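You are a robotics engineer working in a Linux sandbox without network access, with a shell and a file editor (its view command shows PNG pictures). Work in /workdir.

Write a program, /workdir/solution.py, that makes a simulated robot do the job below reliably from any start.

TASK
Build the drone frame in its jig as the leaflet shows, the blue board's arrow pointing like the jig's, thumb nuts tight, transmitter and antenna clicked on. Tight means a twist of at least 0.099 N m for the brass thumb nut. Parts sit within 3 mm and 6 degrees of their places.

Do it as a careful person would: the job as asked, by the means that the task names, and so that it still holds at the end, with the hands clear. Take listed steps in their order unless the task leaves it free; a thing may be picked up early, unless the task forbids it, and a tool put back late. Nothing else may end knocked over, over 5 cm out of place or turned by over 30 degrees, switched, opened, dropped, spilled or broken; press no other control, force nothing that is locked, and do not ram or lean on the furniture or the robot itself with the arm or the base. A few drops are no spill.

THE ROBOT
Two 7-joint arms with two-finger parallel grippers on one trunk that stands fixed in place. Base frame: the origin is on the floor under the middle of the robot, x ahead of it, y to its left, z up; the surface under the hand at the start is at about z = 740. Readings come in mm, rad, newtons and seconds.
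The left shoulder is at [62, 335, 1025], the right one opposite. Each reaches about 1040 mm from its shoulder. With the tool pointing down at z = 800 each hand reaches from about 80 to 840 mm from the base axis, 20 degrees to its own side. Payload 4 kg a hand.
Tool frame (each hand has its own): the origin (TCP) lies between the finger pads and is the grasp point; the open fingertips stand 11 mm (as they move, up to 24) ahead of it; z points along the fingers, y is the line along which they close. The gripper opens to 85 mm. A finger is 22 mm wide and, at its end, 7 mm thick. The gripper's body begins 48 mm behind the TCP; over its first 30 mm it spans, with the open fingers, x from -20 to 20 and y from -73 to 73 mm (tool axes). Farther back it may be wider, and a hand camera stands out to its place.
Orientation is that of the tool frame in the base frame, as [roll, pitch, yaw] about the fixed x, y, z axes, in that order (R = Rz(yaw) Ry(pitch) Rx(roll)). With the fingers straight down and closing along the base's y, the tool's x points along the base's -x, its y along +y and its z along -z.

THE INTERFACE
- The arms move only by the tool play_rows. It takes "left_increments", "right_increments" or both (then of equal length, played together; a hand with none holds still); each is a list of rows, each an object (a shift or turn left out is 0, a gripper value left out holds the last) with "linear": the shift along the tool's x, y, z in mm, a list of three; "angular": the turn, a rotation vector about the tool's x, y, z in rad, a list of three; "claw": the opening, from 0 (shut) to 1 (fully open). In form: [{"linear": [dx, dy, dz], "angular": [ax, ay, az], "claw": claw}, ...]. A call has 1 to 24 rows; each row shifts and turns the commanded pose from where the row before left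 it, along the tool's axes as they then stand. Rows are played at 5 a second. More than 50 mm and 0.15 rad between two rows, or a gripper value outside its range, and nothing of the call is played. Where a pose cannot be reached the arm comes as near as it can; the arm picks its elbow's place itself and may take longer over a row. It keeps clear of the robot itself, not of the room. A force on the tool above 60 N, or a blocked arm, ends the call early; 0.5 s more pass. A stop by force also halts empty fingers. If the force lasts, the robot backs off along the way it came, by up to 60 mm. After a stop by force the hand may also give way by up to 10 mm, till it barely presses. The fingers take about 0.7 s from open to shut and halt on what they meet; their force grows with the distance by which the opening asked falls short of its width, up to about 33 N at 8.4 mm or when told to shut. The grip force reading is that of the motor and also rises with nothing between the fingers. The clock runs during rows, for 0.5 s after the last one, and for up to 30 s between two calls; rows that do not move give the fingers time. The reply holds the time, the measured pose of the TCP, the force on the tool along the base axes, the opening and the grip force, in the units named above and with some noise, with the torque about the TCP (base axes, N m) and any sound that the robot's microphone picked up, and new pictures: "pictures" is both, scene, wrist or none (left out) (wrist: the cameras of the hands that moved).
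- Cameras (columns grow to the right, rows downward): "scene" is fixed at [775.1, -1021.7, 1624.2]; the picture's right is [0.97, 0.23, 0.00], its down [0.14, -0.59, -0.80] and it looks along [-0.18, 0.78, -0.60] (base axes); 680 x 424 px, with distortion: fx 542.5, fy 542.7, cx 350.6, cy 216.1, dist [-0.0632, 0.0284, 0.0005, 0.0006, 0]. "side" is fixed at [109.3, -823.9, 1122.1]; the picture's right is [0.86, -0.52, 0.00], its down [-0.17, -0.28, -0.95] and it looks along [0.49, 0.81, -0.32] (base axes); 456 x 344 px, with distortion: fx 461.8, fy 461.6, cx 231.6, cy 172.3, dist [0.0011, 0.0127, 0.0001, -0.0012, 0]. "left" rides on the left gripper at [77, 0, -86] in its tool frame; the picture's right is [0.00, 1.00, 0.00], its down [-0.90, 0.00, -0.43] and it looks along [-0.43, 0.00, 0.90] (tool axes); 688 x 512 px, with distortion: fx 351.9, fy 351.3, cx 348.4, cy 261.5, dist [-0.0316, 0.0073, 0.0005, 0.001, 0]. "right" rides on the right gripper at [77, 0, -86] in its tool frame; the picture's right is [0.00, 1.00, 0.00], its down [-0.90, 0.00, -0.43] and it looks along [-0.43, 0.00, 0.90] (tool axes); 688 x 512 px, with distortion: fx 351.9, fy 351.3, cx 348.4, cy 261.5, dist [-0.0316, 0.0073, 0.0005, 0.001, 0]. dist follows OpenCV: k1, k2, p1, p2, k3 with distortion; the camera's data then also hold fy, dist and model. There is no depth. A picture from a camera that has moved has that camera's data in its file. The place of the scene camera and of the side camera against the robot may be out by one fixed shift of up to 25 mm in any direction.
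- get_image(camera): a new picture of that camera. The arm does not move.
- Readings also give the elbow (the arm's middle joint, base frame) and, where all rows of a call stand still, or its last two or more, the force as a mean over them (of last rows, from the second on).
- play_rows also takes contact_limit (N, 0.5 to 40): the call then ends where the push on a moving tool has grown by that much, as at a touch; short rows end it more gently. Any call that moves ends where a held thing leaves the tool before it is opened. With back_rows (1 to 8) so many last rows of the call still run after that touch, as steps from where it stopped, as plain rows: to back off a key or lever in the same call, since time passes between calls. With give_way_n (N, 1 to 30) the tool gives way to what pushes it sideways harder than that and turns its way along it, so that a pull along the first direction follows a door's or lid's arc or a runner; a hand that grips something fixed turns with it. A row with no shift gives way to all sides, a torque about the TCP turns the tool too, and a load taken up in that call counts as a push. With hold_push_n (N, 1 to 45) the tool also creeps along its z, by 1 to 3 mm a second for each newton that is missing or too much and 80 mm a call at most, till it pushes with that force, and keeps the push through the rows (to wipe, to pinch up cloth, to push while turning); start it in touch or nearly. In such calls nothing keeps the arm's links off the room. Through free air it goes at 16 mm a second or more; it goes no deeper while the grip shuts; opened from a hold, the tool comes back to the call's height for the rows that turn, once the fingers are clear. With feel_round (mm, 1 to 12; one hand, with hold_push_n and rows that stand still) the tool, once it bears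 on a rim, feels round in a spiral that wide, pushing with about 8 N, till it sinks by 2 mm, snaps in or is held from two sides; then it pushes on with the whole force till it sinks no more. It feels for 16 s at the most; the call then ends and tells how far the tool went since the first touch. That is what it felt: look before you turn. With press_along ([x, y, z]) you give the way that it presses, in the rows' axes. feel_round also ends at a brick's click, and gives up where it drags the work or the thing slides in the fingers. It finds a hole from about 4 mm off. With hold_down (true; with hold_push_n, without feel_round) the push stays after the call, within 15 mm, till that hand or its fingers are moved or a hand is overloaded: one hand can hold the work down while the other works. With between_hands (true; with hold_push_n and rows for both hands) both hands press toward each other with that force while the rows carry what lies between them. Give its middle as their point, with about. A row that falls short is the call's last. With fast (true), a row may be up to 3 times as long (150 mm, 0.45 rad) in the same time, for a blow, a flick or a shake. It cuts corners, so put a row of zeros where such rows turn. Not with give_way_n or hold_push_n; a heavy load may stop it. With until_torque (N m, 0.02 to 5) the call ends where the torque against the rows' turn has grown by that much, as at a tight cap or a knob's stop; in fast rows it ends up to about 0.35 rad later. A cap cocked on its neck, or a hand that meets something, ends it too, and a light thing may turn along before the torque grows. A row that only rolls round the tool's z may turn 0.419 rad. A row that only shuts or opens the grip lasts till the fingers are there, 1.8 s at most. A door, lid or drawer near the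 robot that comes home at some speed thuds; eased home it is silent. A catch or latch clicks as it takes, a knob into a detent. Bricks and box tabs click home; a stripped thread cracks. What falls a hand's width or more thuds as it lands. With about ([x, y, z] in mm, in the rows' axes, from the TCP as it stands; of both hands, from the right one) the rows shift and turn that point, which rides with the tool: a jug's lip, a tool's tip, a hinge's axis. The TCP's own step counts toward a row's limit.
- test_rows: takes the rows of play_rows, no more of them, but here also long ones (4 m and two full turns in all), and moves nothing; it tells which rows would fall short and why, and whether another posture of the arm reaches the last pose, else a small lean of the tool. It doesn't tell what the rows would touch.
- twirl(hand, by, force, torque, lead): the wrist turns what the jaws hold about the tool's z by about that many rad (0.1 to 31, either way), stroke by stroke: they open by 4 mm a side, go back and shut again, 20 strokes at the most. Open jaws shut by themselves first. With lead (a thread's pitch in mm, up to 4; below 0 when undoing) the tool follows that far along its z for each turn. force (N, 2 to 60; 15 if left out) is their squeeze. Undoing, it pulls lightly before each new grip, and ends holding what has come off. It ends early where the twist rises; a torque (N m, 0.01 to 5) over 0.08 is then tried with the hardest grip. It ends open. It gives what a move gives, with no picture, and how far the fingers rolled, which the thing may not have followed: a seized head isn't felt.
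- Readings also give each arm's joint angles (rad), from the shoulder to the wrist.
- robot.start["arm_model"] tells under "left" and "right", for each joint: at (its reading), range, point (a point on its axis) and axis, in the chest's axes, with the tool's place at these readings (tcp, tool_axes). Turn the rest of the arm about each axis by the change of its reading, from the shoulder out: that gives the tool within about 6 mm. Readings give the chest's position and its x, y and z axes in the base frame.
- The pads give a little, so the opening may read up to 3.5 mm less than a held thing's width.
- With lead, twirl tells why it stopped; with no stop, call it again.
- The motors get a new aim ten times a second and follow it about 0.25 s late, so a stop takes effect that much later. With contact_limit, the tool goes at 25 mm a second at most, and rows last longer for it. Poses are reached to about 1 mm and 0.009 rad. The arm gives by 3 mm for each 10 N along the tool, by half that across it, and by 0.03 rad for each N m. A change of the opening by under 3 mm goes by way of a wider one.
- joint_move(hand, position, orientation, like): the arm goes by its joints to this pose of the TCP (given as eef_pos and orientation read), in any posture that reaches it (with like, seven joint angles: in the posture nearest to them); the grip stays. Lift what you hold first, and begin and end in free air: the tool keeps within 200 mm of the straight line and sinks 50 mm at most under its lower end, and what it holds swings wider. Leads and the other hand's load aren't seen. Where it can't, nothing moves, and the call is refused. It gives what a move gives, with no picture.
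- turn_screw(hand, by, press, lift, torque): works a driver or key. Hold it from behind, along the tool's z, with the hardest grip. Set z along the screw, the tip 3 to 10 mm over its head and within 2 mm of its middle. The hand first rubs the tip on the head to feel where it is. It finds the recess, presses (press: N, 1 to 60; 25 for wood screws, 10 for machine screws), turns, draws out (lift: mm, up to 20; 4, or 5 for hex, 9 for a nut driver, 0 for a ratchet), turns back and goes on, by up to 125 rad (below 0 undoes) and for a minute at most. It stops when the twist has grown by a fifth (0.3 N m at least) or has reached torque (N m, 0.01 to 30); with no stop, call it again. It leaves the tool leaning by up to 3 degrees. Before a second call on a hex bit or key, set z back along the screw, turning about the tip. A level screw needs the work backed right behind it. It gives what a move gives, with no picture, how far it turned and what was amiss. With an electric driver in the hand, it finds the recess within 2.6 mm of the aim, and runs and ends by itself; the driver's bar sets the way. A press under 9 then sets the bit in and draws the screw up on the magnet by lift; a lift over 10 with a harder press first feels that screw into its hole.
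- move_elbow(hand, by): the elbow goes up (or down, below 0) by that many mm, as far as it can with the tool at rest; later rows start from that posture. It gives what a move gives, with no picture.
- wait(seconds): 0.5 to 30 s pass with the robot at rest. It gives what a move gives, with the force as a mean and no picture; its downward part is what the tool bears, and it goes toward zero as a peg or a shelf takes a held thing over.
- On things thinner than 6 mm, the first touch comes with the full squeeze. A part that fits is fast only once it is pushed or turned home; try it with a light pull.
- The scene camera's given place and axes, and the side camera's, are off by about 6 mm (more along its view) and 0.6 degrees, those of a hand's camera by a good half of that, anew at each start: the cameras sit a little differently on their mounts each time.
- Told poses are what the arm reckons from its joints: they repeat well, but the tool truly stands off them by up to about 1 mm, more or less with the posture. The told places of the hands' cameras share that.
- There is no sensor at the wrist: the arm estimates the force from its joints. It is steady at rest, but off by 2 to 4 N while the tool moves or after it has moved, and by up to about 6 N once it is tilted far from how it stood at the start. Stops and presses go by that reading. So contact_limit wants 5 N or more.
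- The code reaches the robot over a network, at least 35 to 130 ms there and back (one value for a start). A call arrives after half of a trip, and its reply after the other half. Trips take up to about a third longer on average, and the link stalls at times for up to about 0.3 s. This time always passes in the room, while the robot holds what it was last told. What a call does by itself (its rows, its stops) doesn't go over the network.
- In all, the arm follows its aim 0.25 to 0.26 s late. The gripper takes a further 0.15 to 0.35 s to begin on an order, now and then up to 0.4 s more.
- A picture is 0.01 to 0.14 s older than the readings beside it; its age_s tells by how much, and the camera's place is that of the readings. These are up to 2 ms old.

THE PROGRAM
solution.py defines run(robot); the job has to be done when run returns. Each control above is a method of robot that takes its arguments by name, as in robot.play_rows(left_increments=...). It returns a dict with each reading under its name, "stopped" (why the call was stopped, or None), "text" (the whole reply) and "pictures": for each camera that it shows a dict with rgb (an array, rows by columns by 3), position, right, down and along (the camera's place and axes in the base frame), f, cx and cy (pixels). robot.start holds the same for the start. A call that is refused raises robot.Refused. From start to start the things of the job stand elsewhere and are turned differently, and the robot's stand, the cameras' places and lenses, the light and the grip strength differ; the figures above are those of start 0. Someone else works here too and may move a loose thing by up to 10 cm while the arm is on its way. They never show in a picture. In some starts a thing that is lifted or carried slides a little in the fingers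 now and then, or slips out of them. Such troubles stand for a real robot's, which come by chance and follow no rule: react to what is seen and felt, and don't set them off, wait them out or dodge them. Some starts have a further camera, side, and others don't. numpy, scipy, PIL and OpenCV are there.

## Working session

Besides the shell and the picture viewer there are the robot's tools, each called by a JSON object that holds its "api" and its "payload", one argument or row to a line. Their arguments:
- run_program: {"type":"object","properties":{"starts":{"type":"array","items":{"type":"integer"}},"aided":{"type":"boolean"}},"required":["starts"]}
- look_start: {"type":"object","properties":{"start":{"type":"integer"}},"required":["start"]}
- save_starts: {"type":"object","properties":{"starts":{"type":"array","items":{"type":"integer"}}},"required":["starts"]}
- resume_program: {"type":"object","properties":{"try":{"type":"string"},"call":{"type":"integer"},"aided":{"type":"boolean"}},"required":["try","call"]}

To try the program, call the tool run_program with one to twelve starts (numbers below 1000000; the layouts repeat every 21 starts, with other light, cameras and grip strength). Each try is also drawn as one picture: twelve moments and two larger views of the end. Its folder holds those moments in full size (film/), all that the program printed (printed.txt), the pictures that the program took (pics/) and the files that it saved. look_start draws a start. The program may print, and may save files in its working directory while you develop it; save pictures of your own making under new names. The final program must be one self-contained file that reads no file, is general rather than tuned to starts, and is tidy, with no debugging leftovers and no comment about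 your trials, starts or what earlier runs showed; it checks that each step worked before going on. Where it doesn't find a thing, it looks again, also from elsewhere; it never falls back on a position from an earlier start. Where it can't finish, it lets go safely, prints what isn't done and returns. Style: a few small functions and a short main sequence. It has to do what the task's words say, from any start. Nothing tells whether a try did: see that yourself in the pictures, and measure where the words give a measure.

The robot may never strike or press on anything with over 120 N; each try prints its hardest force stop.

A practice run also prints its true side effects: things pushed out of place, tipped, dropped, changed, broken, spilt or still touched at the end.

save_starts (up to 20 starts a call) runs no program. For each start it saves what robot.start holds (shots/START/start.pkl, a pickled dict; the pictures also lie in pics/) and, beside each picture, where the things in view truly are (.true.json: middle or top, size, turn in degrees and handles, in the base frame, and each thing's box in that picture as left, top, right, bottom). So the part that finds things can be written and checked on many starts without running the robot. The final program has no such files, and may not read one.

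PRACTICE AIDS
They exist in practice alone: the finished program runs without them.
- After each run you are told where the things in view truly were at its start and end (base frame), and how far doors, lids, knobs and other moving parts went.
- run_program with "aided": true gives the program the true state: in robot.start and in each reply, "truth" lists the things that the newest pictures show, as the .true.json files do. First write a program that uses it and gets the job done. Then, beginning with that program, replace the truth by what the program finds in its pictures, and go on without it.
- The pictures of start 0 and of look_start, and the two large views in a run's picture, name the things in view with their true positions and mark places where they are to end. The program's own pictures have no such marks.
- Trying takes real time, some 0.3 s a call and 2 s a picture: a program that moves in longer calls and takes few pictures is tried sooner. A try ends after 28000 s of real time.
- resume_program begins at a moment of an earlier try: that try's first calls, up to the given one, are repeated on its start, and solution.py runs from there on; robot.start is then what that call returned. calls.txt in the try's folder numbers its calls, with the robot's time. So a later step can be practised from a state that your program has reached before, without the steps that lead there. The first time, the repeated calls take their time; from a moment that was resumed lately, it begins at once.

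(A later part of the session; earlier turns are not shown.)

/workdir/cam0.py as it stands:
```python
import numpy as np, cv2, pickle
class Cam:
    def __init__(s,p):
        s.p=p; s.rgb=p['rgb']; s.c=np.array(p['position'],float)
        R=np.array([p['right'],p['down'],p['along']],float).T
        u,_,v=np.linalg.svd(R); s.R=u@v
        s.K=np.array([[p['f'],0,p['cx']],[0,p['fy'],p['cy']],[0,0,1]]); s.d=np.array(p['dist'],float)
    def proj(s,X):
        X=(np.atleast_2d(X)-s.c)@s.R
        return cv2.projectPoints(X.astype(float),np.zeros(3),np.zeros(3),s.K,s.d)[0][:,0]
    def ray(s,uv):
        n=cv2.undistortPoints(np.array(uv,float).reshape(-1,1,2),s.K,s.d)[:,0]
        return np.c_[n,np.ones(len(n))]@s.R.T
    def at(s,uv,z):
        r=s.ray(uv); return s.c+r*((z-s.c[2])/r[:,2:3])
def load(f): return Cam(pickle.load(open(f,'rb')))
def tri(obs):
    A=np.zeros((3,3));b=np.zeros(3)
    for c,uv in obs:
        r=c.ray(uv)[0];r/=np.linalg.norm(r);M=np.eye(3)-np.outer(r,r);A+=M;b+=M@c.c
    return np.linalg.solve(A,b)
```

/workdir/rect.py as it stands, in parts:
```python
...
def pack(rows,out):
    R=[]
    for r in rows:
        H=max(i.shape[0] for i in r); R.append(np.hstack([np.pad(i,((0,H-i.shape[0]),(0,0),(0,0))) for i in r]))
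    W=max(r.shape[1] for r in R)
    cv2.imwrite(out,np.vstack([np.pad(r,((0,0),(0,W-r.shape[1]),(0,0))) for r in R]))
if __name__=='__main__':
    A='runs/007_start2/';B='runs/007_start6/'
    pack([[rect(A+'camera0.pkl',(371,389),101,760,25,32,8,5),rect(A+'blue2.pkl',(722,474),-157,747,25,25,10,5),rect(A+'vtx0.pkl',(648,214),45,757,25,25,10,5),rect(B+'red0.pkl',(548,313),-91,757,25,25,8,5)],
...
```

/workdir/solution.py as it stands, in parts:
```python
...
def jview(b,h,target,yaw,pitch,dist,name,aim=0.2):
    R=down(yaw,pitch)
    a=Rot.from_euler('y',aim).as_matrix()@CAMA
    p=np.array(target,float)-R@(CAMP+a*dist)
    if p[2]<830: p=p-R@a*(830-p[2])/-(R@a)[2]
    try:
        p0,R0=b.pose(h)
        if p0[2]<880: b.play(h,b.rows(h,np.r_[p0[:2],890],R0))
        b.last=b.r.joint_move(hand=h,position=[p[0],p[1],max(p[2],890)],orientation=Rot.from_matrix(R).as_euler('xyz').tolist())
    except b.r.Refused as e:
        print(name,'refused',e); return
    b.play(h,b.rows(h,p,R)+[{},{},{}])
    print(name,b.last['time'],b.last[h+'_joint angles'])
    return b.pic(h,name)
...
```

View /workdir/view/a.png

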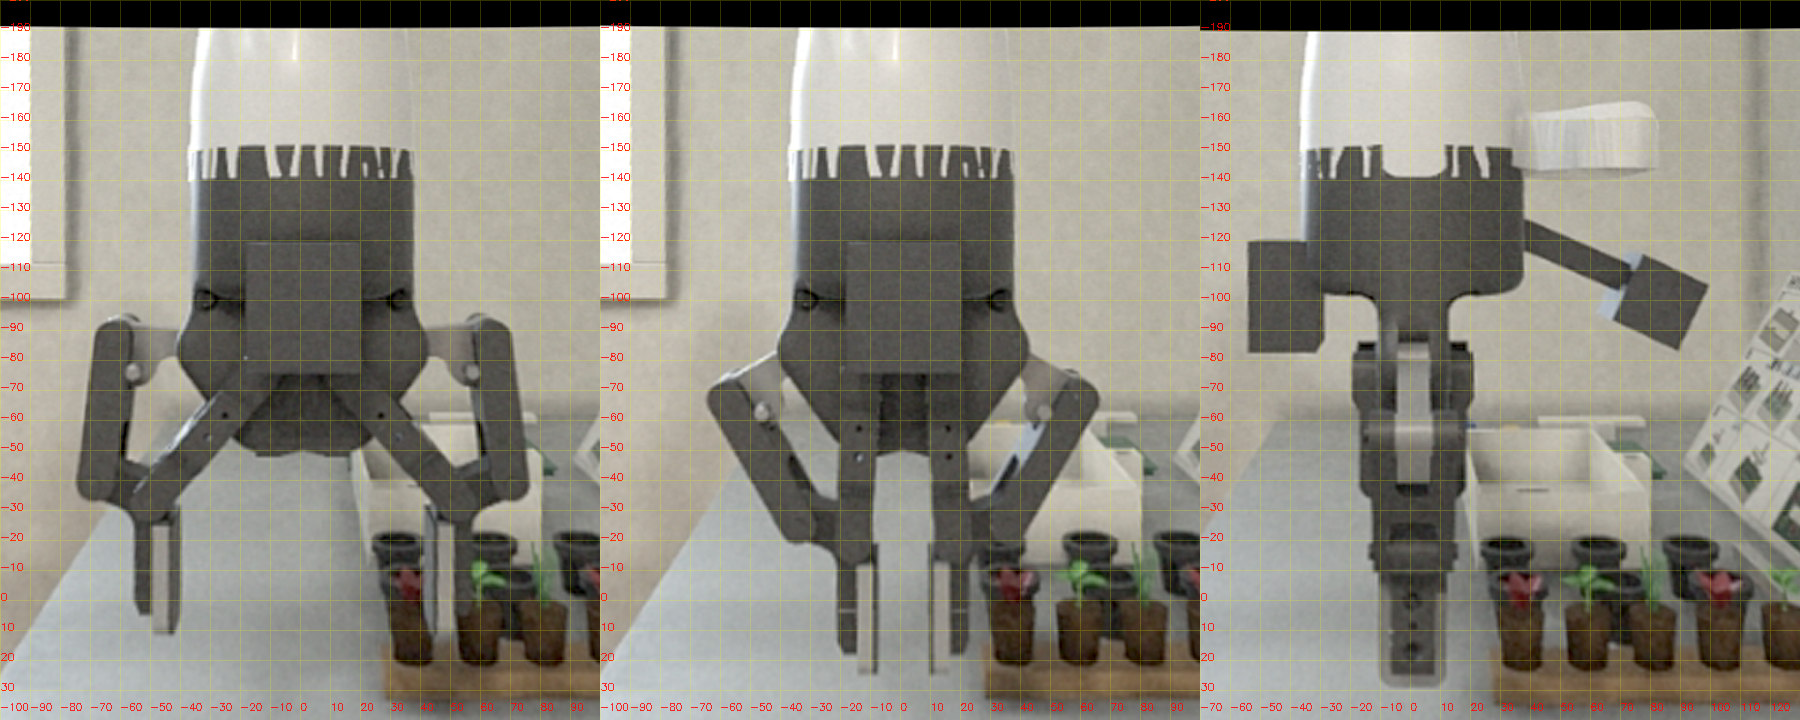

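```bash
cd /workdir; mkdir -p src
cat > src/a_geometry.py <<'E'
"""Builds the drone frame in its jig, step by step as the leaflet shows.

Every part has a small solid model. Parts are found by their colours in the hand cameras' pictures and
located by fitting the model's edges. Poses are 4 x 4 matrices; lengths are in mm, angles in rad.
"""
from itertools import product

import cv2
import numpy as np
from scipy.spatial.transform import Rotation

X, Y, Z = np.eye(3)


class Failed(Exception):
    """A step did not work."""


# ---------------------------------------------------------------- poses

def pose(position=(0, 0, 0), rotvec=(0, 0, 0)):
    out = np.eye(4)
    out[:3, :3] = cv2.Rodrigues(np.array(rotvec, float))[0]
    out[:3, 3] = position
    return out


def turn(rotvec):
    return pose(rotvec=rotvec)


def inverse(frame):
    out = np.eye(4)
    out[:3, :3] = frame[:3, :3].T
    out[:3, 3] = -frame[:3, 3] @ frame[:3, :3]
    return out


def apply(frame, points):
    return np.asarray(points, float) @ frame[:3, :3].T + frame[:3, 3]


def nudged(frame, step):
    """The frame shifted by step[:3] and turned by step[3:] about its own origin."""
    out = turn(step[3:]) @ frame
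    out[:3, 3] = frame[:3, 3] + step[:3]
    return out


def difference(goal, frame):
    """The step that nudges frame onto goal."""
    spin = Rotation.from_matrix(goal[:3, :3] @ frame[:3, :3].T).as_rotvec()
    return np.r_[goal[:3, 3] - frame[:3, 3], spin]


def norm(vectors):
    return np.linalg.norm(vectors, axis=-1)


def unit(vectors):
    return vectors / (norm(vectors)[..., None] + 1e-9)


def wrapped(angle):
    return (angle + np.pi) % (2 * np.pi) - np.pi


def swing(start, end):
    """The shortest turn from one direction to another."""
    return unit(np.cross(start, end)) * np.arccos(np.clip(start @ end, -1, 1))


def tilt(frame):
    return np.arccos(np.clip(frame[2, 2], -1, 1))


# ---------------------------------------------------------------- solid models

def block(paint, x, y, half_x, half_y, low, high, corner=0.0):
    return paint, (x, y, half_x, half_y, corner, low, high)


def rod(paint, x, y, radius, low, high):
    return block(paint, x, y, radius, radius, low, high, radius)


def mirrored(solid, signs=((1, 1), (1, -1))):
    paint, (x, y, *rest) = solid
    return [(paint, (a * x, b * y, *rest)) for a, b in signs]


CORNERS = np.array([(1, 1), (-1, 1), (-1, -1), (1, -1)])


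def fourfold(solid):
    return mirrored(solid, CORNERS)


def arrow(paint, y, z, tail, neck, tip, shaft, head):
    side = [(tail, shaft), (neck, shaft), (neck, head)]
    outline = [(x, -w) for x, w in side] + [(tip, 0)] + side[::-1]
    return paint, np.array([(x, y + w, z) for x, w in outline], float)


def spread(length, step, least=0):
    """Evenly spaced fractions of a length."""
    count = max(least, int(length / step + 0.63))
    return (np.arange(count) + 0.5) / max(count, 1)


def outline(solid, step):
    """Points round a solid's ground plan, and their outward normals."""
    x, y, half_x, half_y, corner = solid[:5]
    hubs = (x, y) + CORNERS * (half_x - corner, half_y - corner)
    points, normals = [], []
    for k in range(4):
        arc = (k + spread(corner * np.pi / 2, step, 3 * (corner > 1))) * np.pi / 2
        along = spread(norm(hubs[k] - hubs[k - 1]), step)[:, None]
        angles = np.r_[np.full(len(along), k * np.pi / 2), arc]
        normals.append(np.c_[np.cos(angles), np.sin(angles)])
        centres = np.r_[hubs[k - 1] + along * (hubs[k] - hubs[k - 1]), np.tile(hubs[k], (len(arc), 1))]
        points.append(centres + corner * normals[-1])
    return np.vstack(points), np.vstack(normals)


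def plan_distance(solids, x, y):
    """Signed distance from the solids' ground plans."""
    dx = np.abs(x - solids[:, 0]) - solids[:, 2] + solids[:, 4]
    dy = np.abs(y - solids[:, 1]) - solids[:, 3] + solids[:, 4]
    return np.hypot(np.maximum(dx, 0), np.maximum(dy, 0)) + np.minimum(np.maximum(dx, dy), 0) - solids[:, 4]


def distance(solids, points):
    """Signed distance of each point from the nearest solid."""
    flat = plan_distance(solids, points[:, :1], points[:, 1:2])
    up = np.maximum(solids[:, 5] - points[:, 2:], points[:, 2:] - solids[:, 6])
    return (np.hypot(np.maximum(flat, 0), np.maximum(up, 0)) + np.minimum(np.maximum(flat, up), 0)).min(1)


def hidden(solids, points, eye):
    """Tells for each point whether a solid lies between it and the eye."""
    rays = eye - points + 1e-9
    low = np.c_[solids[:, :2] - solids[:, 2:4], solids[:, 5]]
    high = np.c_[solids[:, :2] + solids[:, 2:4], solids[:, 6]]
    enter, leave = 0.0, 1.0
    for k in range(3):
        a, b = ((side[:, k] - points[:, k, None]) / rays[:, k, None] for side in (low, high))
        enter, leave = np.maximum(enter, np.minimum(a, b)), np.minimum(leave, np.maximum(a, b))
    i, j = np.nonzero(enter < leave)
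    start, ray = points[i, :2], rays[i, :2]
    nearest = ((solids[j, :2] - start) * ray).sum(1) / (ray * ray).sum(1)
    out = np.zeros(len(points), bool)
    for t in (np.clip(nearest, enter[i, j], leave[i, j]), (enter[i, j] + leave[i, j]) / 2):
        out[i[plan_distance(solids[j], *(start + t[:, None] * ray).T) < 0]] = True
    return out


class Shape:
    """A rigid thing made of upright rounded blocks, with holes and printed arrows."""

    def __init__(self, pieces, arrows=(), step=2.0):
        self.pieces, self.arrows = pieces, arrows
        self.solids = np.array([solid for paint, solid in pieces if paint != "hole"], float)
        rims = [self.rim(paint, solid, top, step) for paint, solid in pieces if paint for top in (1, 0)]
        self.rims = np.vstack(rims + [self.printed(corners, step) for _, corners in arrows])
        self.flanks = np.array([(*(s[:2] + signs * (s[2:4] - s[4])), s[5] + f * (s[6] - s[5]), s[4], *signs)
                                for s in (np.array(solid) for paint, solid in pieces if paint not in (None, "hole"))
                                for signs in CORNERS for f in spread(s[6] - s[5], step, 1)] * 2)
        self.skin = np.vstack([np.c_[ring, np.full(len(ring), z)] for s in self.solids
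                               for ring in [outline(s, 5)[0]]
                               for z in np.linspace(s[5], s[6], 2 + int((s[6] - s[5]) / 5))])
        self.middle = (self.skin.min(0) + self.skin.max(0)) / 2
        self.radius = norm(self.skin - self.middle).max()
        self.height = self.solids[:, 6].max()

    def rim(self, paint, solid, top, step):
        """Rows of point, tangent, way out of the material and weight along an upper or lower edge."""
        ring, normals = outline(solid, step)
        ones, up = np.ones(len(ring)), 2 * top - 1
        points = np.c_[ring, solid[5 + top] * ones]
        out = np.c_[-normals if paint == "hole" else normals, up * ones]
        rows = np.c_[points, -normals[:, 1], normals[:, 0], 0 * ones, out, ones * (2 if paint == "hole" else 1)]
        if paint == "hole":
            return rows
        rows[distance(self.solids, points + out * 0.1) < 0, 8] *= -1
        return rows[distance(self.solids, points + out * (0.1, 0.1, -0.1)) > 0]

    @staticmethod
    def printed(corners, step):
        return np.array([(*(a + f * (b - a)), *unit(b - a), *Z, 1) for a, b in zip(corners, np.roll(corners, 1, 0))
                         for f in spread(norm(b - a), step * 0.7)])

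    def edges(self, eye):
        """The rims, and the upright outlines as they are seen from eye; those not there have no weight."""
        hubs, radius, signs = self.flanks[:, :3], self.flanks[:, 3], self.flanks[:, 4:]
        to_eye = eye[:2] - hubs[:, :2]
        side = np.repeat((1, -1), len(hubs) // 2)
        angle = np.arctan2(to_eye[:, 1], to_eye[:, 0]) + side * np.arccos(np.minimum(radius / norm(to_eye), 1))
        out = np.c_[np.cos(angle), np.sin(angle), 0 * angle]
        steep = np.minimum(1.4 * norm(to_eye) / norm(eye - hubs), 1)
        weight = (out[:, :2] * signs >= 0).all(1) * (norm(to_eye) > radius + 5) * steep
        flanks = np.c_[hubs + radius[:, None] * out, np.tile(Z, (len(hubs), 1)), out, weight]
        return np.vstack([self.rims, flanks])
E
cat > dims.py <<'E'
exec(open('src/a_geometry.py').read())
import pickle,sys,json,os
from scipy.optimize import least_squares
def M_bottom(hx=80,hy=29,r=6,t=3,sx=42,sy=21,sr=2,sz=49.3,px=32.3,py=9.5,pr=1.5,pz=7):
    return Shape([block('d',0,0,hx,hy,0,t,r)]+fourfold(rod('s',sx,sy,sr,t,sz))+fourfold(rod('s',px,py,pr,t,pz)))
def M_middle(hx=79,hy=28,r=6,t=2.5,sx=42,sy=21,sr=2.3,bx=15.25,by=15.25,br=1.8,bz=21.5,px=-67,py=10,pr=1.5,pz=8):
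    return Shape([block('d',0,0,hx,hy,0,t,r)]+fourfold(rod('hole',sx,sy,sr,0,t))+fourfold(rod('s',bx,by,br,t,bz))+mirrored(rod('s',px,py,pr,t,pz)))
def M_top(hx=52,hy=28,r=6,t=2.5,sx=42,sy=21,sr=2.3,gx=26,gy=18,gz=4):
    return Shape([block('d',0,0,hx,hy,0,t,r),block('g',0,0,gx,gy,t,gz,0.5)]+fourfold(rod('hole',sx,sy,sr,0,t)))
def M_red(h=20,r=4,t=6.5,s=15.25,sr=2.1,k=21,k0=2.4,k1=4.2):
    return Shape([block('d',0,0,h,h,0,t,r),block('d',0,0,k,k,k0,k1,r)]+fourfold(rod('hole',s,s,sr,0,t)))
def M_blue(h=19,b0=3,b1=4.8,s=15.25,gr=4,gz=8,sr=2.1,cx=9,cy=16.3,cw=3,cz=7.8,ux=-15.5,uz=7.8,uhx=3.6,uhy=4.3,tail=-6,neck=6,tip=16,shaft=2.7,head=7.5):
    return Shape([block('d',0,0,h,h,b0,b1,3),block('d',ux,0,uhx,uhy,b1,uz)]+fourfold(rod('w',s,s,gr,0,gz))+fourfold(rod('hole',s,s,sr,0,gz))+mirrored(block('w',0,cy,cx,cw,0.2,cz)),[arrow('w',0,b1+.1,tail,neck,tip,shaft,head)])
def M_camera(ry=21,ro=8.3,ri=6,rz=20,cx=15,cy=13.5,chx=9,chy=3,cz=20,bx=13.5,bh=9.5,bhy=10,bz=19.5):
    return Shape(mirrored(rod('o',0,ry,ro,0,rz))+mirrored(rod('hole',0,ry,ri,0,rz))+mirrored(block('o',cx,cy,chx,chy,0,cz))+[block('d',bx,0,bh,bhy,0.5,bz),block(None,27.5,0,5,6.5,3.5,16.5)])
def M_vtx(hx=13,hy=14,r=2,t=12,sy=10,sr=1.7,cx=-5,cr=2.5,cz=19):
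    return Shape([block('d',0,0,hx,hy,0,t,r),rod('b',cx,0,cr,t,cz)]+mirrored(rod('hole',0,sy,sr,0,t)))
def M_nut(r=7.9,t=10.5,sr=2.2,z0=1):
    return Shape([rod('b',0,0,r,z0,t),rod('hole',0,0,sr,z0,t)],step=1.2)
def M_spacer(r=5.5,t=30,sr=2.3):
    return Shape([rod('b',0,0,r,0,t),rod('hole',0,0,sr,0,t)],step=1.2)
def M_ant(r=6.5,t=15,sr=1.7,hr=8.5,h0=47,h1=64):
    return Shape([rod('b',0,0,r,0,t),rod('b',0,0,sr,t,h0),rod('b',0,0,hr,h0,h1)],step=1.5)
def M_arm(x0=-20,hy=6.25,t=5,sr=2.2,px=-15,pr=1.8,mx=88,dr=15,mr=13.9,m0=8,m1=22,shr=2.5,shz=34,w0=19.5,wy=2.8,wz=7,b1=27.5,b2=57.5,bh=4,by=6.5,bz=7.5):
    return Shape([block('l',(x0+mx)/2,0,(mx-x0)/2,hy,0,t,2),rod('hole',0,0,sr,0,t),rod('hole',px,0,pr,0,t),rod('l',mx,0,dr,0,t),rod('o',mx,0,mr,m0,m1),rod('s',mx,0,shr,m1,shz),
      block('d',(w0+76)/2,0,(76-w0)/2,wy,t,wz),block('d',b1,0,bh,by,0,bz),block('d',b2,0,bh,by,0,bz)])
def M_jig(hx=126,hy=116,r=12,t=9,px=98.6,py=88.4,pr=10.5,pz=30,by=18,bz=27,ix=80.5,ox=86,iy=29.5,oy=35,ex=67,wz=34,ay=-88,tail=-30,neck=3,tip=30,shaft=7,head=20,neck2=108,tip2=122,shaft2=3.5,head2=10):
    two=((1,1),(-1,1))
    return Shape([block('l',0,0,hx,hy,0,t,r),block('g',0,0,ex+1,by,t,bz)]+mirrored(block('g',(ex+ox)/2,0,(ox-ex)/2-.2,oy-1,t,bz),two)+mirrored(block('g',(ix+ox)/2,0,(ox-ix)/2,oy,t,wz),two)
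      +fourfold(block('g',(ex+ox-1)/2,(iy+oy)/2,(ox-1-ex)/2,(oy-iy)/2,t,wz))+fourfold(rod('g',px,py,pr,t,pz)),[arrow('o',ay,t,tail,neck,tip,shaft,head),arrow('o',0,t,92,neck2,tip2,shaft2,head2)],step=3)
import inspect
def defaults(f): return {k:float(v.default) for k,v in inspect.signature(f).parameters.items()}
class V:
    def __init__(s,f):
        p=pickle.load(open(f,'rb')); s.f=f
        s.K=np.array([[p['f'],0,p['cx']],[0,p['fy'],p['cy']],[0,0,1]])
        m=cv2.initUndistortRectifyMap(s.K,np.array(p['dist']),None,s.K,(688,512),cv2.CV_32FC1)
        s.rgb=cv2.remap(p['rgb'],*m,cv2.INTER_CUBIC)
        s.lab=cv2.GaussianBlur(cv2.cvtColor(s.rgb.astype(np.float32)/255,cv2.COLOR_RGB2Lab),(0,0),0.6)
        s.T=np.eye(4); s.T[:3,:3]=Rotation.from_matrix(np.array([p['right'],p['down'],p['along']]).T).as_matrix(); s.T[:3,3]=p['position']
    def proj(s,P): return P[:,:2]/P[:,2:]*(s.K[0,0],s.K[1,1])+s.K[:2,2]
def measure(v,shape,C,reach):
    eye=inverse(C)[:3,3]; e=shape.edges(eye)
    ok=(e[:,9]>0)&~hidden(shape.solids,e[:,:3]+0.15*e[:,6:9],eye)
    uv=v.proj(apply(C,e[:,:3])); t=unit(v.proj(apply(C,e[:,:3]+0.1*e[:,3:6]))-uv); n=t[:,::-1]*(1,-1)
    ok&=(uv[:,0]>10)&(uv[:,0]<678)&(uv[:,1]>10)&((uv[:,1]<305)|((abs(uv[:,0]-348)<105)&(uv[:,1]<480)))
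    i=np.nonzero(ok)[0]; s=np.arange(-reach-1.5,reach+1.6,0.5)
    g=(uv[i,None]+s[:,None]*n[i,None]).astype(np.float32)
    prof=sum(cv2.remap(v.lab,(g+k*t[i,None]).astype(np.float32),None,cv2.INTER_CUBIC) for k in(-1,0,1))/3
    mag=norm(prof[:,2:]-prof[:,:-2]); a,b,c=mag[:,:-2],mag[:,1:-1],mag[:,2:]; ss=s[2:-2]
    sc=((b>=a)&(b>c))*np.sqrt(b)*np.exp(-.5*(ss/(reach*.6))**2); j=sc.argmax(1); k=np.arange(len(i))
    off=ss[j]+0.25*(a[k,j]-c[k,j])/(a[k,j]-2*b[k,j]+c[k,j]-1e-6)
    lower=(e[i,2]<0.3)&(e[i,8]!=0)
    w=e[i,9]*(sc[k,j]>0)*np.clip(b[k,j]/4-.2,0,1)*np.where(lower,0.3,1)
    return i,uv[i]+np.clip(off,-reach,reach)[:,None]*n[i],n[i],w
def solve(obs,params,poses,hands,dv,reaches,free,vs=(0.5,0.002)):
    # obs: (view, objkey, model, handkey)
    for reach,usefree in reaches:
        keys=[(m,k) for m in free for k in free[m]] if usefree else []
        shapes={m:globals()['M_'+m](**params[m]) for m in {o[2] for o in obs}}
        alt={(m,k):globals()['M_'+m](**{**params[m],k:params[m][k]+1e-5}) for m,k in keys}
        idx={};n=len(keys)
        for v,o,m,h in obs:
            for q in (('o',o),('h',h),('v',v.f)):
                if q not in idx: idx[q]=n;n+=6
        H=np.zeros((n,n));g=np.zeros(n);stat={}
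        for v,o,m,h in obs:
            def CT(do=np.zeros(6),dc=np.zeros(6)):
                d=hands[h]+dv.setdefault(v.f,np.zeros(6))+dc
                return inverse(v.T@pose(d[:3],d[3:]))@nudged(poses[o],do)
            C=CT(); eye=inverse(C)[:3,3]
            i,uv,nn,w=measure(v,shapes[m],C,reach)
            P=shapes[m].edges(eye)[i,:3]
            res=lambda C,P:((v.proj(apply(C,P))-uv)*nn).sum(1)
            r=res(C,P); J=np.zeros((len(r),n))
            for k in range(6):
                d=np.zeros(6);d[k]=1e-6
                J[:,idx['o',o]+k]=(res(CT(do=d),P)-r)/1e-6
                J[:,idx['h',h]+k]=J[:,idx['v',v.f]+k]=(res(CT(dc=d),P)-r)/1e-6
            for a,key in enumerate(keys):
                if key[0]==m:
                    e=alt[key].edges(eye)
                    if len(e)==len(shapes[m].edges(eye)): J[:,a]=(res(C,e[i,:3])-r)/1e-5
            w=w/(1+(r/(reach*0.25))**2)/0.5**2
            H+=J.T@(J*w[:,None]);g+=J.T@(w*r); stat.setdefault(o,[]).append(np.median(abs(r[w>0])))
        for (t,q),a in idx.items():
            sg={'o':(30,.3),'h':(5,.01),'v':vs}[t]; p=np.repeat(sg,3)**-2.
            H[range(a,a+6),range(a,a+6)]+=p
            if t!='o': g[a:a+6]+=p*(hands if t=='h' else dv)[q]
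        H[range(len(keys)),range(len(keys))]+=2
        x=-np.linalg.solve(H,g)
        for a,(m,k) in enumerate(keys): params[m][k]+=x[a]
        for (t,q),a in idx.items():
            if t=='o': poses[q]=nudged(poses[q],x[a:a+6])
            else: (hands if t=='h' else dv)[q]=(hands if t=='h' else dv)[q]+x[a:a+6]
    return stat
def draw(obs,params,poses,hands,dv,size=300):
    ims=[]
    for v,o,m,h in obs:
        sh=globals()['M_'+m](**params[m]); d=hands[h]+dv.get(v.f,0); C=inverse(v.T@pose(d[:3],d[3:]))@poses[o]; eye=inverse(C)[:3,3]
        e=sh.edges(eye); e=e[(e[:,9]>0)&~hidden(sh.solids,e[:,:3]+0.15*e[:,6:9],eye)]
        uv=v.proj(apply(C,e[:,:3])); c=(uv.min(0)+uv.max(0))/2; s=size/(np.ptp(uv,axis=0).max()+16)
        A=np.array([[s,0,size/2-s*c[0]],[0,s,size/2-s*c[1]]]); im=cv2.warpAffine(v.rgb,A,(size,size),flags=cv2.INTER_CUBIC)
        im=(255*(im/255.)**0.7).astype(np.uint8)[...,::-1].copy()
        for p in uv: cv2.circle(im,tuple(np.int32((p*s+A[:,2])*16)),10,(0,255,0),-1,cv2.LINE_AA,4)
        ims.append(im)
    return ims
def at(c,yaw,off,z): return pose((c[0],c[1],z),Z*np.radians(yaw))@pose((-off,0,0))
A='runs/007_start2/';B='runs/007_start6/'
def setup():
    poses=dict(camera=at((371,389),101,12.5,740),bottom=at((452,236),2,0,745)@turn((0,-.052,0)),oarm=at((463,103),90,41.5,740),nut=at((445,-27),0,0,740),blue=at((722,474),-157,0,740),vtx=at((648,216),-35,0,749),
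      ant=at((655,-375),0,0,740),sarm=at((611,-120),-94,41.5,740),spacer=at((525,-270),0,0,740),middle=at((546,167),102,0,752),top=at((672,145),-90,0,752),red=at((548,313),-91,0,750),jig2=at((641,101),-90,0,740))
    obs=[]
    for o,d,h in [(o,A,'L2') for o in('camera','bottom','oarm','nut','blue','vtx')]+[(o,A,'R2') for o in('ant','sarm','spacer')]+[(o,B,'L6') for o in('middle','top','red')]:
        for i in range(5):
            if os.path.exists(f'{d}{o}{i}.pkl'): obs.append((V(f'{d}{o}{i}.pkl'),o,o[1:] if o.endswith('arm') else o,h))
    obs+=[(V(f'runs/005_start2/jig{i}.pkl'),'jig2','jig','R2') for i in (0,3,4,5,6)]
    return obs,poses
if __name__=='__main__':
    obs,poses=setup()
    params={m:defaults(globals()['M_'+m]) for m in {o[2] for o in obs}}
    hands={h:np.zeros(6) for h in('L2','R2','L6')};dv={}
    big=[o for o in obs if o[1] in('bottom','oarm','camera','middle','top','jig2','spacer','nut')]
    solve(big,params,poses,hands,dv,[(20,0)]*5+[(12,0)]*4+[(6,0)]*4,{},vs=(0.02,0.0001))
    st=solve(obs,params,poses,hands,dv,[(8,0)]*4+[(5,0)]*4,{},vs=(0.05,0.0002))
    print({k:np.round(v,2).tolist() for k,v in st.items()}); print({k:np.round(v,4).tolist() for k,v in hands.items()})
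    pickle.dump((params,poses,hands,dv),open('dims0.pkl','wb'))
    ims=draw([o for o in obs if o[0].f[-5] in '24' or o[0].f.endswith('jig5.pkl')],params,poses,hands,dv,270)
    from rect import pack
    pack([ims[i:i+7] for i in range(0,len(ims),7)],'view/a.png')
E
time python3 dims.py
```

```text
{'camera': [0.32, 0.51, 0.45, 0.42, 0.4], 'bottom': [0.18, 0.34, 0.18, 0.24, 0.23], 'oarm': [0.22, 0.27, 0.47, 0.33, 0.68], 'nut': [0.3, 0.4, 0.65, 0.31, 0.36], 'blue': [0.5, 0.38, 0.49, 0.45], 'vtx': [0.18, 0.2, 0.2, 0.24, 0.15], 'ant': [1.6, 1.17, 1.13, 1.15, 1.54], 'sarm': [0.26, 0.26, 0.52, 0.39, 0.71], 'spacer': [0.32, 0.36, 0.26, 0.32, 0.28], 'middle': [0.3, 0.24, 0.23, 0.27, 0.29], 'top': [0.23, 0.23, 0.24, 0.29], 'red': [0.69, 0.84, 0.72, 0.65, 0.77], 'jig2': [1.35, 1.03, 1.08, 0.71, 0.84]}
{'L2': [0.7511, 3.0501, -3.9636, -0.0013, -0.0036, -0.0059], 'R2': [-2.8811, 1.5154, 2.8327, 0.0109, 0.0077, -0.0036], 'L6': [-2.1982, -1.9965, 8.6277, -0.0036, 0.0011, 0.0005]}
real	0m12.317s
user	0m21.208s
sys	0m0.682s
```

View /workdir/view/a.png

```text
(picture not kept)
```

```bash
cd /workdir; export OMP_NUM_THREADS=1 OPENBLAS_NUM_THREADS=1; cat > dims2.py <<'E'
from dims import *
obs,_=setup()
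params,poses,hands,dv=pickle.load(open('dims0.pkl','rb'))
params['ant'].update(h1=59,h0=44,t=14,hr=8.3); params['nut'].update(z0=2); params['jig'].update(pr=10,pz=28)
poses['jig6']=at((641,-40),-90,0,740)
from cam0 import load
j6=[(V(f'{B}jig{i}.pkl'),'jig6','jig','L6') for i in range(5)]
best=None
for dx in(-20,-10,0,10):
  for dy in (-30,-20,-10,0,10):
    P={'jig6':at((635+dx,-40+dy),-90,0,740)}
    st=solve(j6[1:3],params,P,dict(hands),{},[(20,0)]*2+[(10,0)]*2,{},vs=(0.02,0.0001))
    sc=np.mean(st['jig6'])
    if best is None or sc<best[0]: best=(sc,P['jig6'])
poses['jig6']=best[1]; obs+=j6; print(best)
solve(obs,params,poses,hands,dv,[(8,0)]*3,{},vs=(0.05,0.0002))
fixed=dict(bottom=['r'],middle=['r'],top=['r'],red=['r'],nut=['t'],jig=['r'])
free={m:[k for k in params[m] if k not in fixed.get(m,[])] for m in params}
st=solve(obs,params,poses,hands,dv,[(6,1)]*4+[(4,1)]*6+[(2.5,1)]*8,free,vs=(0.1,0.0003))
print({k:np.round(v,2).tolist() for k,v in st.items()}); print({k:np.round(v,4).tolist() for k,v in hands.items()})
print('dv',np.round(np.std(list(dv.values()),0),4))
for m in params: print(m,{k:round(float(v),2) for k,v in params[m].items()})
for o in poses: print(o,np.round(poses[o][:3,3],1),np.round(np.degrees(tilt(poses[o])),2))
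pickle.dump((params,poses,hands,dv),open('dims1.pkl','wb'))
from rect import pack
ims=draw([j6[3],j6[4]],params,poses,hands,dv,1500)
pack([[cv2.resize(cv2.cvtColor(j6[4][0].rgb[60:330,100:600],cv2.COLOR_RGB2BGR)[::-1,::-1],None,fx=2.4,fy=2.4,interpolation=cv2.INTER_CUBIC)]+draw([o for o in obs if o[0].f.endswith('ant4.pkl')],params,poses,hands,dv,600)],'view/a.png')
E
time python3 dims2.py
```

```text
(np.float64(1.2129744977318078), array([[-5.25435173e-03,  9.99952342e-01, -8.22828311e-03,
         6.39183000e+02],
       [-9.99781389e-01, -5.08657134e-03,  2.02805549e-02,
        -7.00273400e+01],
       [ 2.02377347e-02,  8.33304549e-03,  9.99760469e-01,
         7.44939193e+02],
       [ 0.00000000e+00,  0.00000000e+00,  0.00000000e+00,
         1.00000000e+00]]))
{'camera': [0.14, 0.18, 0.26, 0.19, 0.14], 'bottom': [0.14, 0.17, 0.15, 0.2, 0.15], 'oarm': [0.09, 0.12, 0.18, 0.13, 0.29], 'nut': [0.1, 0.14, 0.32, 0.18, 0.26], 'blue': [0.13, 0.13, 0.14, 0.16], 'vtx': [0.09, 0.08, 0.1, 0.08, 0.08], 'ant': [0.15, 0.27, 0.26, 0.22, 0.27], 'sarm': [0.1, 0.14, 0.21, 0.17, 0.29], 'spacer': [0.22, 0.17, 0.16, 0.13, 0.1], 'middle': [0.11, 0.1, 0.11, 0.11, 0.12], 'top': [0.16, 0.12, 0.15, 0.13], 'red': [0.12, 0.17, 0.16, 0.13, 0.2], 'jig2': [0.13, 0.16, 0.15, 0.14, 0.15], 'jig6': [0.62, 0.45, 0.5, 0.61, 0.69]}
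{'L2': [0.886, 3.0958, -4.1036, -0.0012, -0.0047, -0.0044], 'R2': [-2.3893, -0.1996, 3.0519, 0.0015, 0.0032, 0.0028], 'L6': [-2.3751, -1.8798, 9.8176, -0.003, 0.0028, -0.001]}
dv [1.05e-01 8.28e-02 8.32e-02 1.00e-04 2.00e-04 1.00e-04]
middle {'hx': 78.02, 'hy': 27.7, 'r': 6.0, 't': 2.03, 'sx': 41.41, 'sy': 20.7, 'sr': 2.07, 'bx': 15.06, 'by': 15.05, 'br': 1.92, 'bz': 20.96, 'px': -65.12, 'py': 9.86, 'pr': 1.43, 'pz': 8.03}
bottom {'hx': 80.17, 'hy': 29.03, 'r': 6.0, 't': -0.01, 'sx': 42.02, 'sy': 21.01, 'sr': 2.03, 'sz': 46.57, 'px': 32.4, 'py': 9.54, 'pr': 1.34, 'pz': 3.69}
nut {'r': 7.73, 't': 10.5, 'sr': 2.2, 'z0': 3.29}
vtx {'hx': 13.09, 'hy': 14.1, 'r': 2.45, 't': 9.99, 'sy': 10.0, 'sr': 1.69, 'cx': -4.98, 'cr': 2.52, 'cz': 15.08}
red {'h': 20.35, 'r': 4.0, 't': 5.42, 's': 15.06, 'sr': 1.99, 'k': 20.17, 'k0': -0.31, 'k1': 2.65}
blue {'h': 19.46, 'b0': 0.31, 'b1': 2.22, 's': 15.26, 'gr': 3.81, 'gz': 4.74, 'sr': 2.22, 'cx': 9.0, 'cy': 16.49, 'cw': 3.01, 'cz': 4.87, 'ux': -15.98, 'uz': 4.19, 'uhx': 3.54, 'uhy': 4.27, 'tail': -6.24, 'neck': 5.87, 'tip': 16.08, 'shaft': 2.77, 'head': 7.74}
jig {'hx': 125.16, 'hy': 112.69, 'r': 12.0, 't': 15.02, 'px': 98.96, 'py': 88.81, 'pr': 10.87, 'pz': 32.53, 'by': 17.84, 'bz': 29.13, 'ix': 80.48, 'ox': 86.62, 'iy': 29.44, 'oy': 34.21, 'ex': 67.33, 'wz': 35.02, 'ay': -85.34, 'tail': -30.13, 'neck': 2.99, 'tip': 30.01, 'shaft': 7.23, 'head': 20.48, 'neck2': 107.9, 'tip2': 121.48, 'shaft2': 3.6, 'head2': 10.42}
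ant {'r': 5.88, 't': 12.77, 'sr': 1.86, 'hr': 7.88, 'h0': 44.02, 'h1': 55.98}
spacer {'r': 5.38, 't': 29.63, 'sr': 2.17}
top {'hx': 51.55, 'hy': 27.8, 'r': 6.0, 't': 2.01, 'sx': 41.55, 'sy': 20.76, 'sr': 2.09, 'gx': 25.8, 'gy': 17.94, 'gz': 2.94}
camera {'ry': 21.06, 'ro': 8.4, 'ri': 5.93, 'rz': 17.17, 'cx': 15.0, 'cy': 13.55, 'chx': 8.86, 'chy': 2.83, 'cz': 17.07, 'bx': 12.95, 'bh': 8.87, 'bhy': 10.75, 'bz': 18.14}
arm {'x0': -20.04, 'hy': 6.29, 't': 4.18, 'sr': 2.09, 'px': -15.07, 'pr': 1.68, 'mx': 88.21, 'dr': 14.87, 'mr': 13.85, 'm0': 7.37, 'm1': 20.02, 'shr': 2.48, 'shz': 33.11, 'w0': 19.97, 'wy': 2.94, 'wz': 5.04, 'b1': 28.07, 'b2': 58.14, 'bh': 4.1, 'by': 6.43, 'bz': 5.05}
camera [372.4 377.1 741.3] 0.12
bottom [452.6 236.8 747.9] 3.29
oarm [462.4  61.9 741.5] 0.17
nut [444.3 -25.8 740.8] 0.66
blue [721.4 473.9 743.5] 0.13
vtx [650.2 216.  750. ] 0.13
ant [ 655.8 -372.2  739.4] 0.11
sarm [613.3 -78.4 740.2] 0.21
spacer [ 525.4 -270.2  739.5] 0.16
middle [545.9 166.4 753.7] 0.15
top [672.1 144.5 753.5] 0.11
red [548.7 312.5 753.3] 0.05
jig2 [637.7  99.6 733. ] 0.05
jig6 [640.  -71.3 741.8] 3.39
real	0m40.890s
user	0m40.201s
sys	0m0.917s
```

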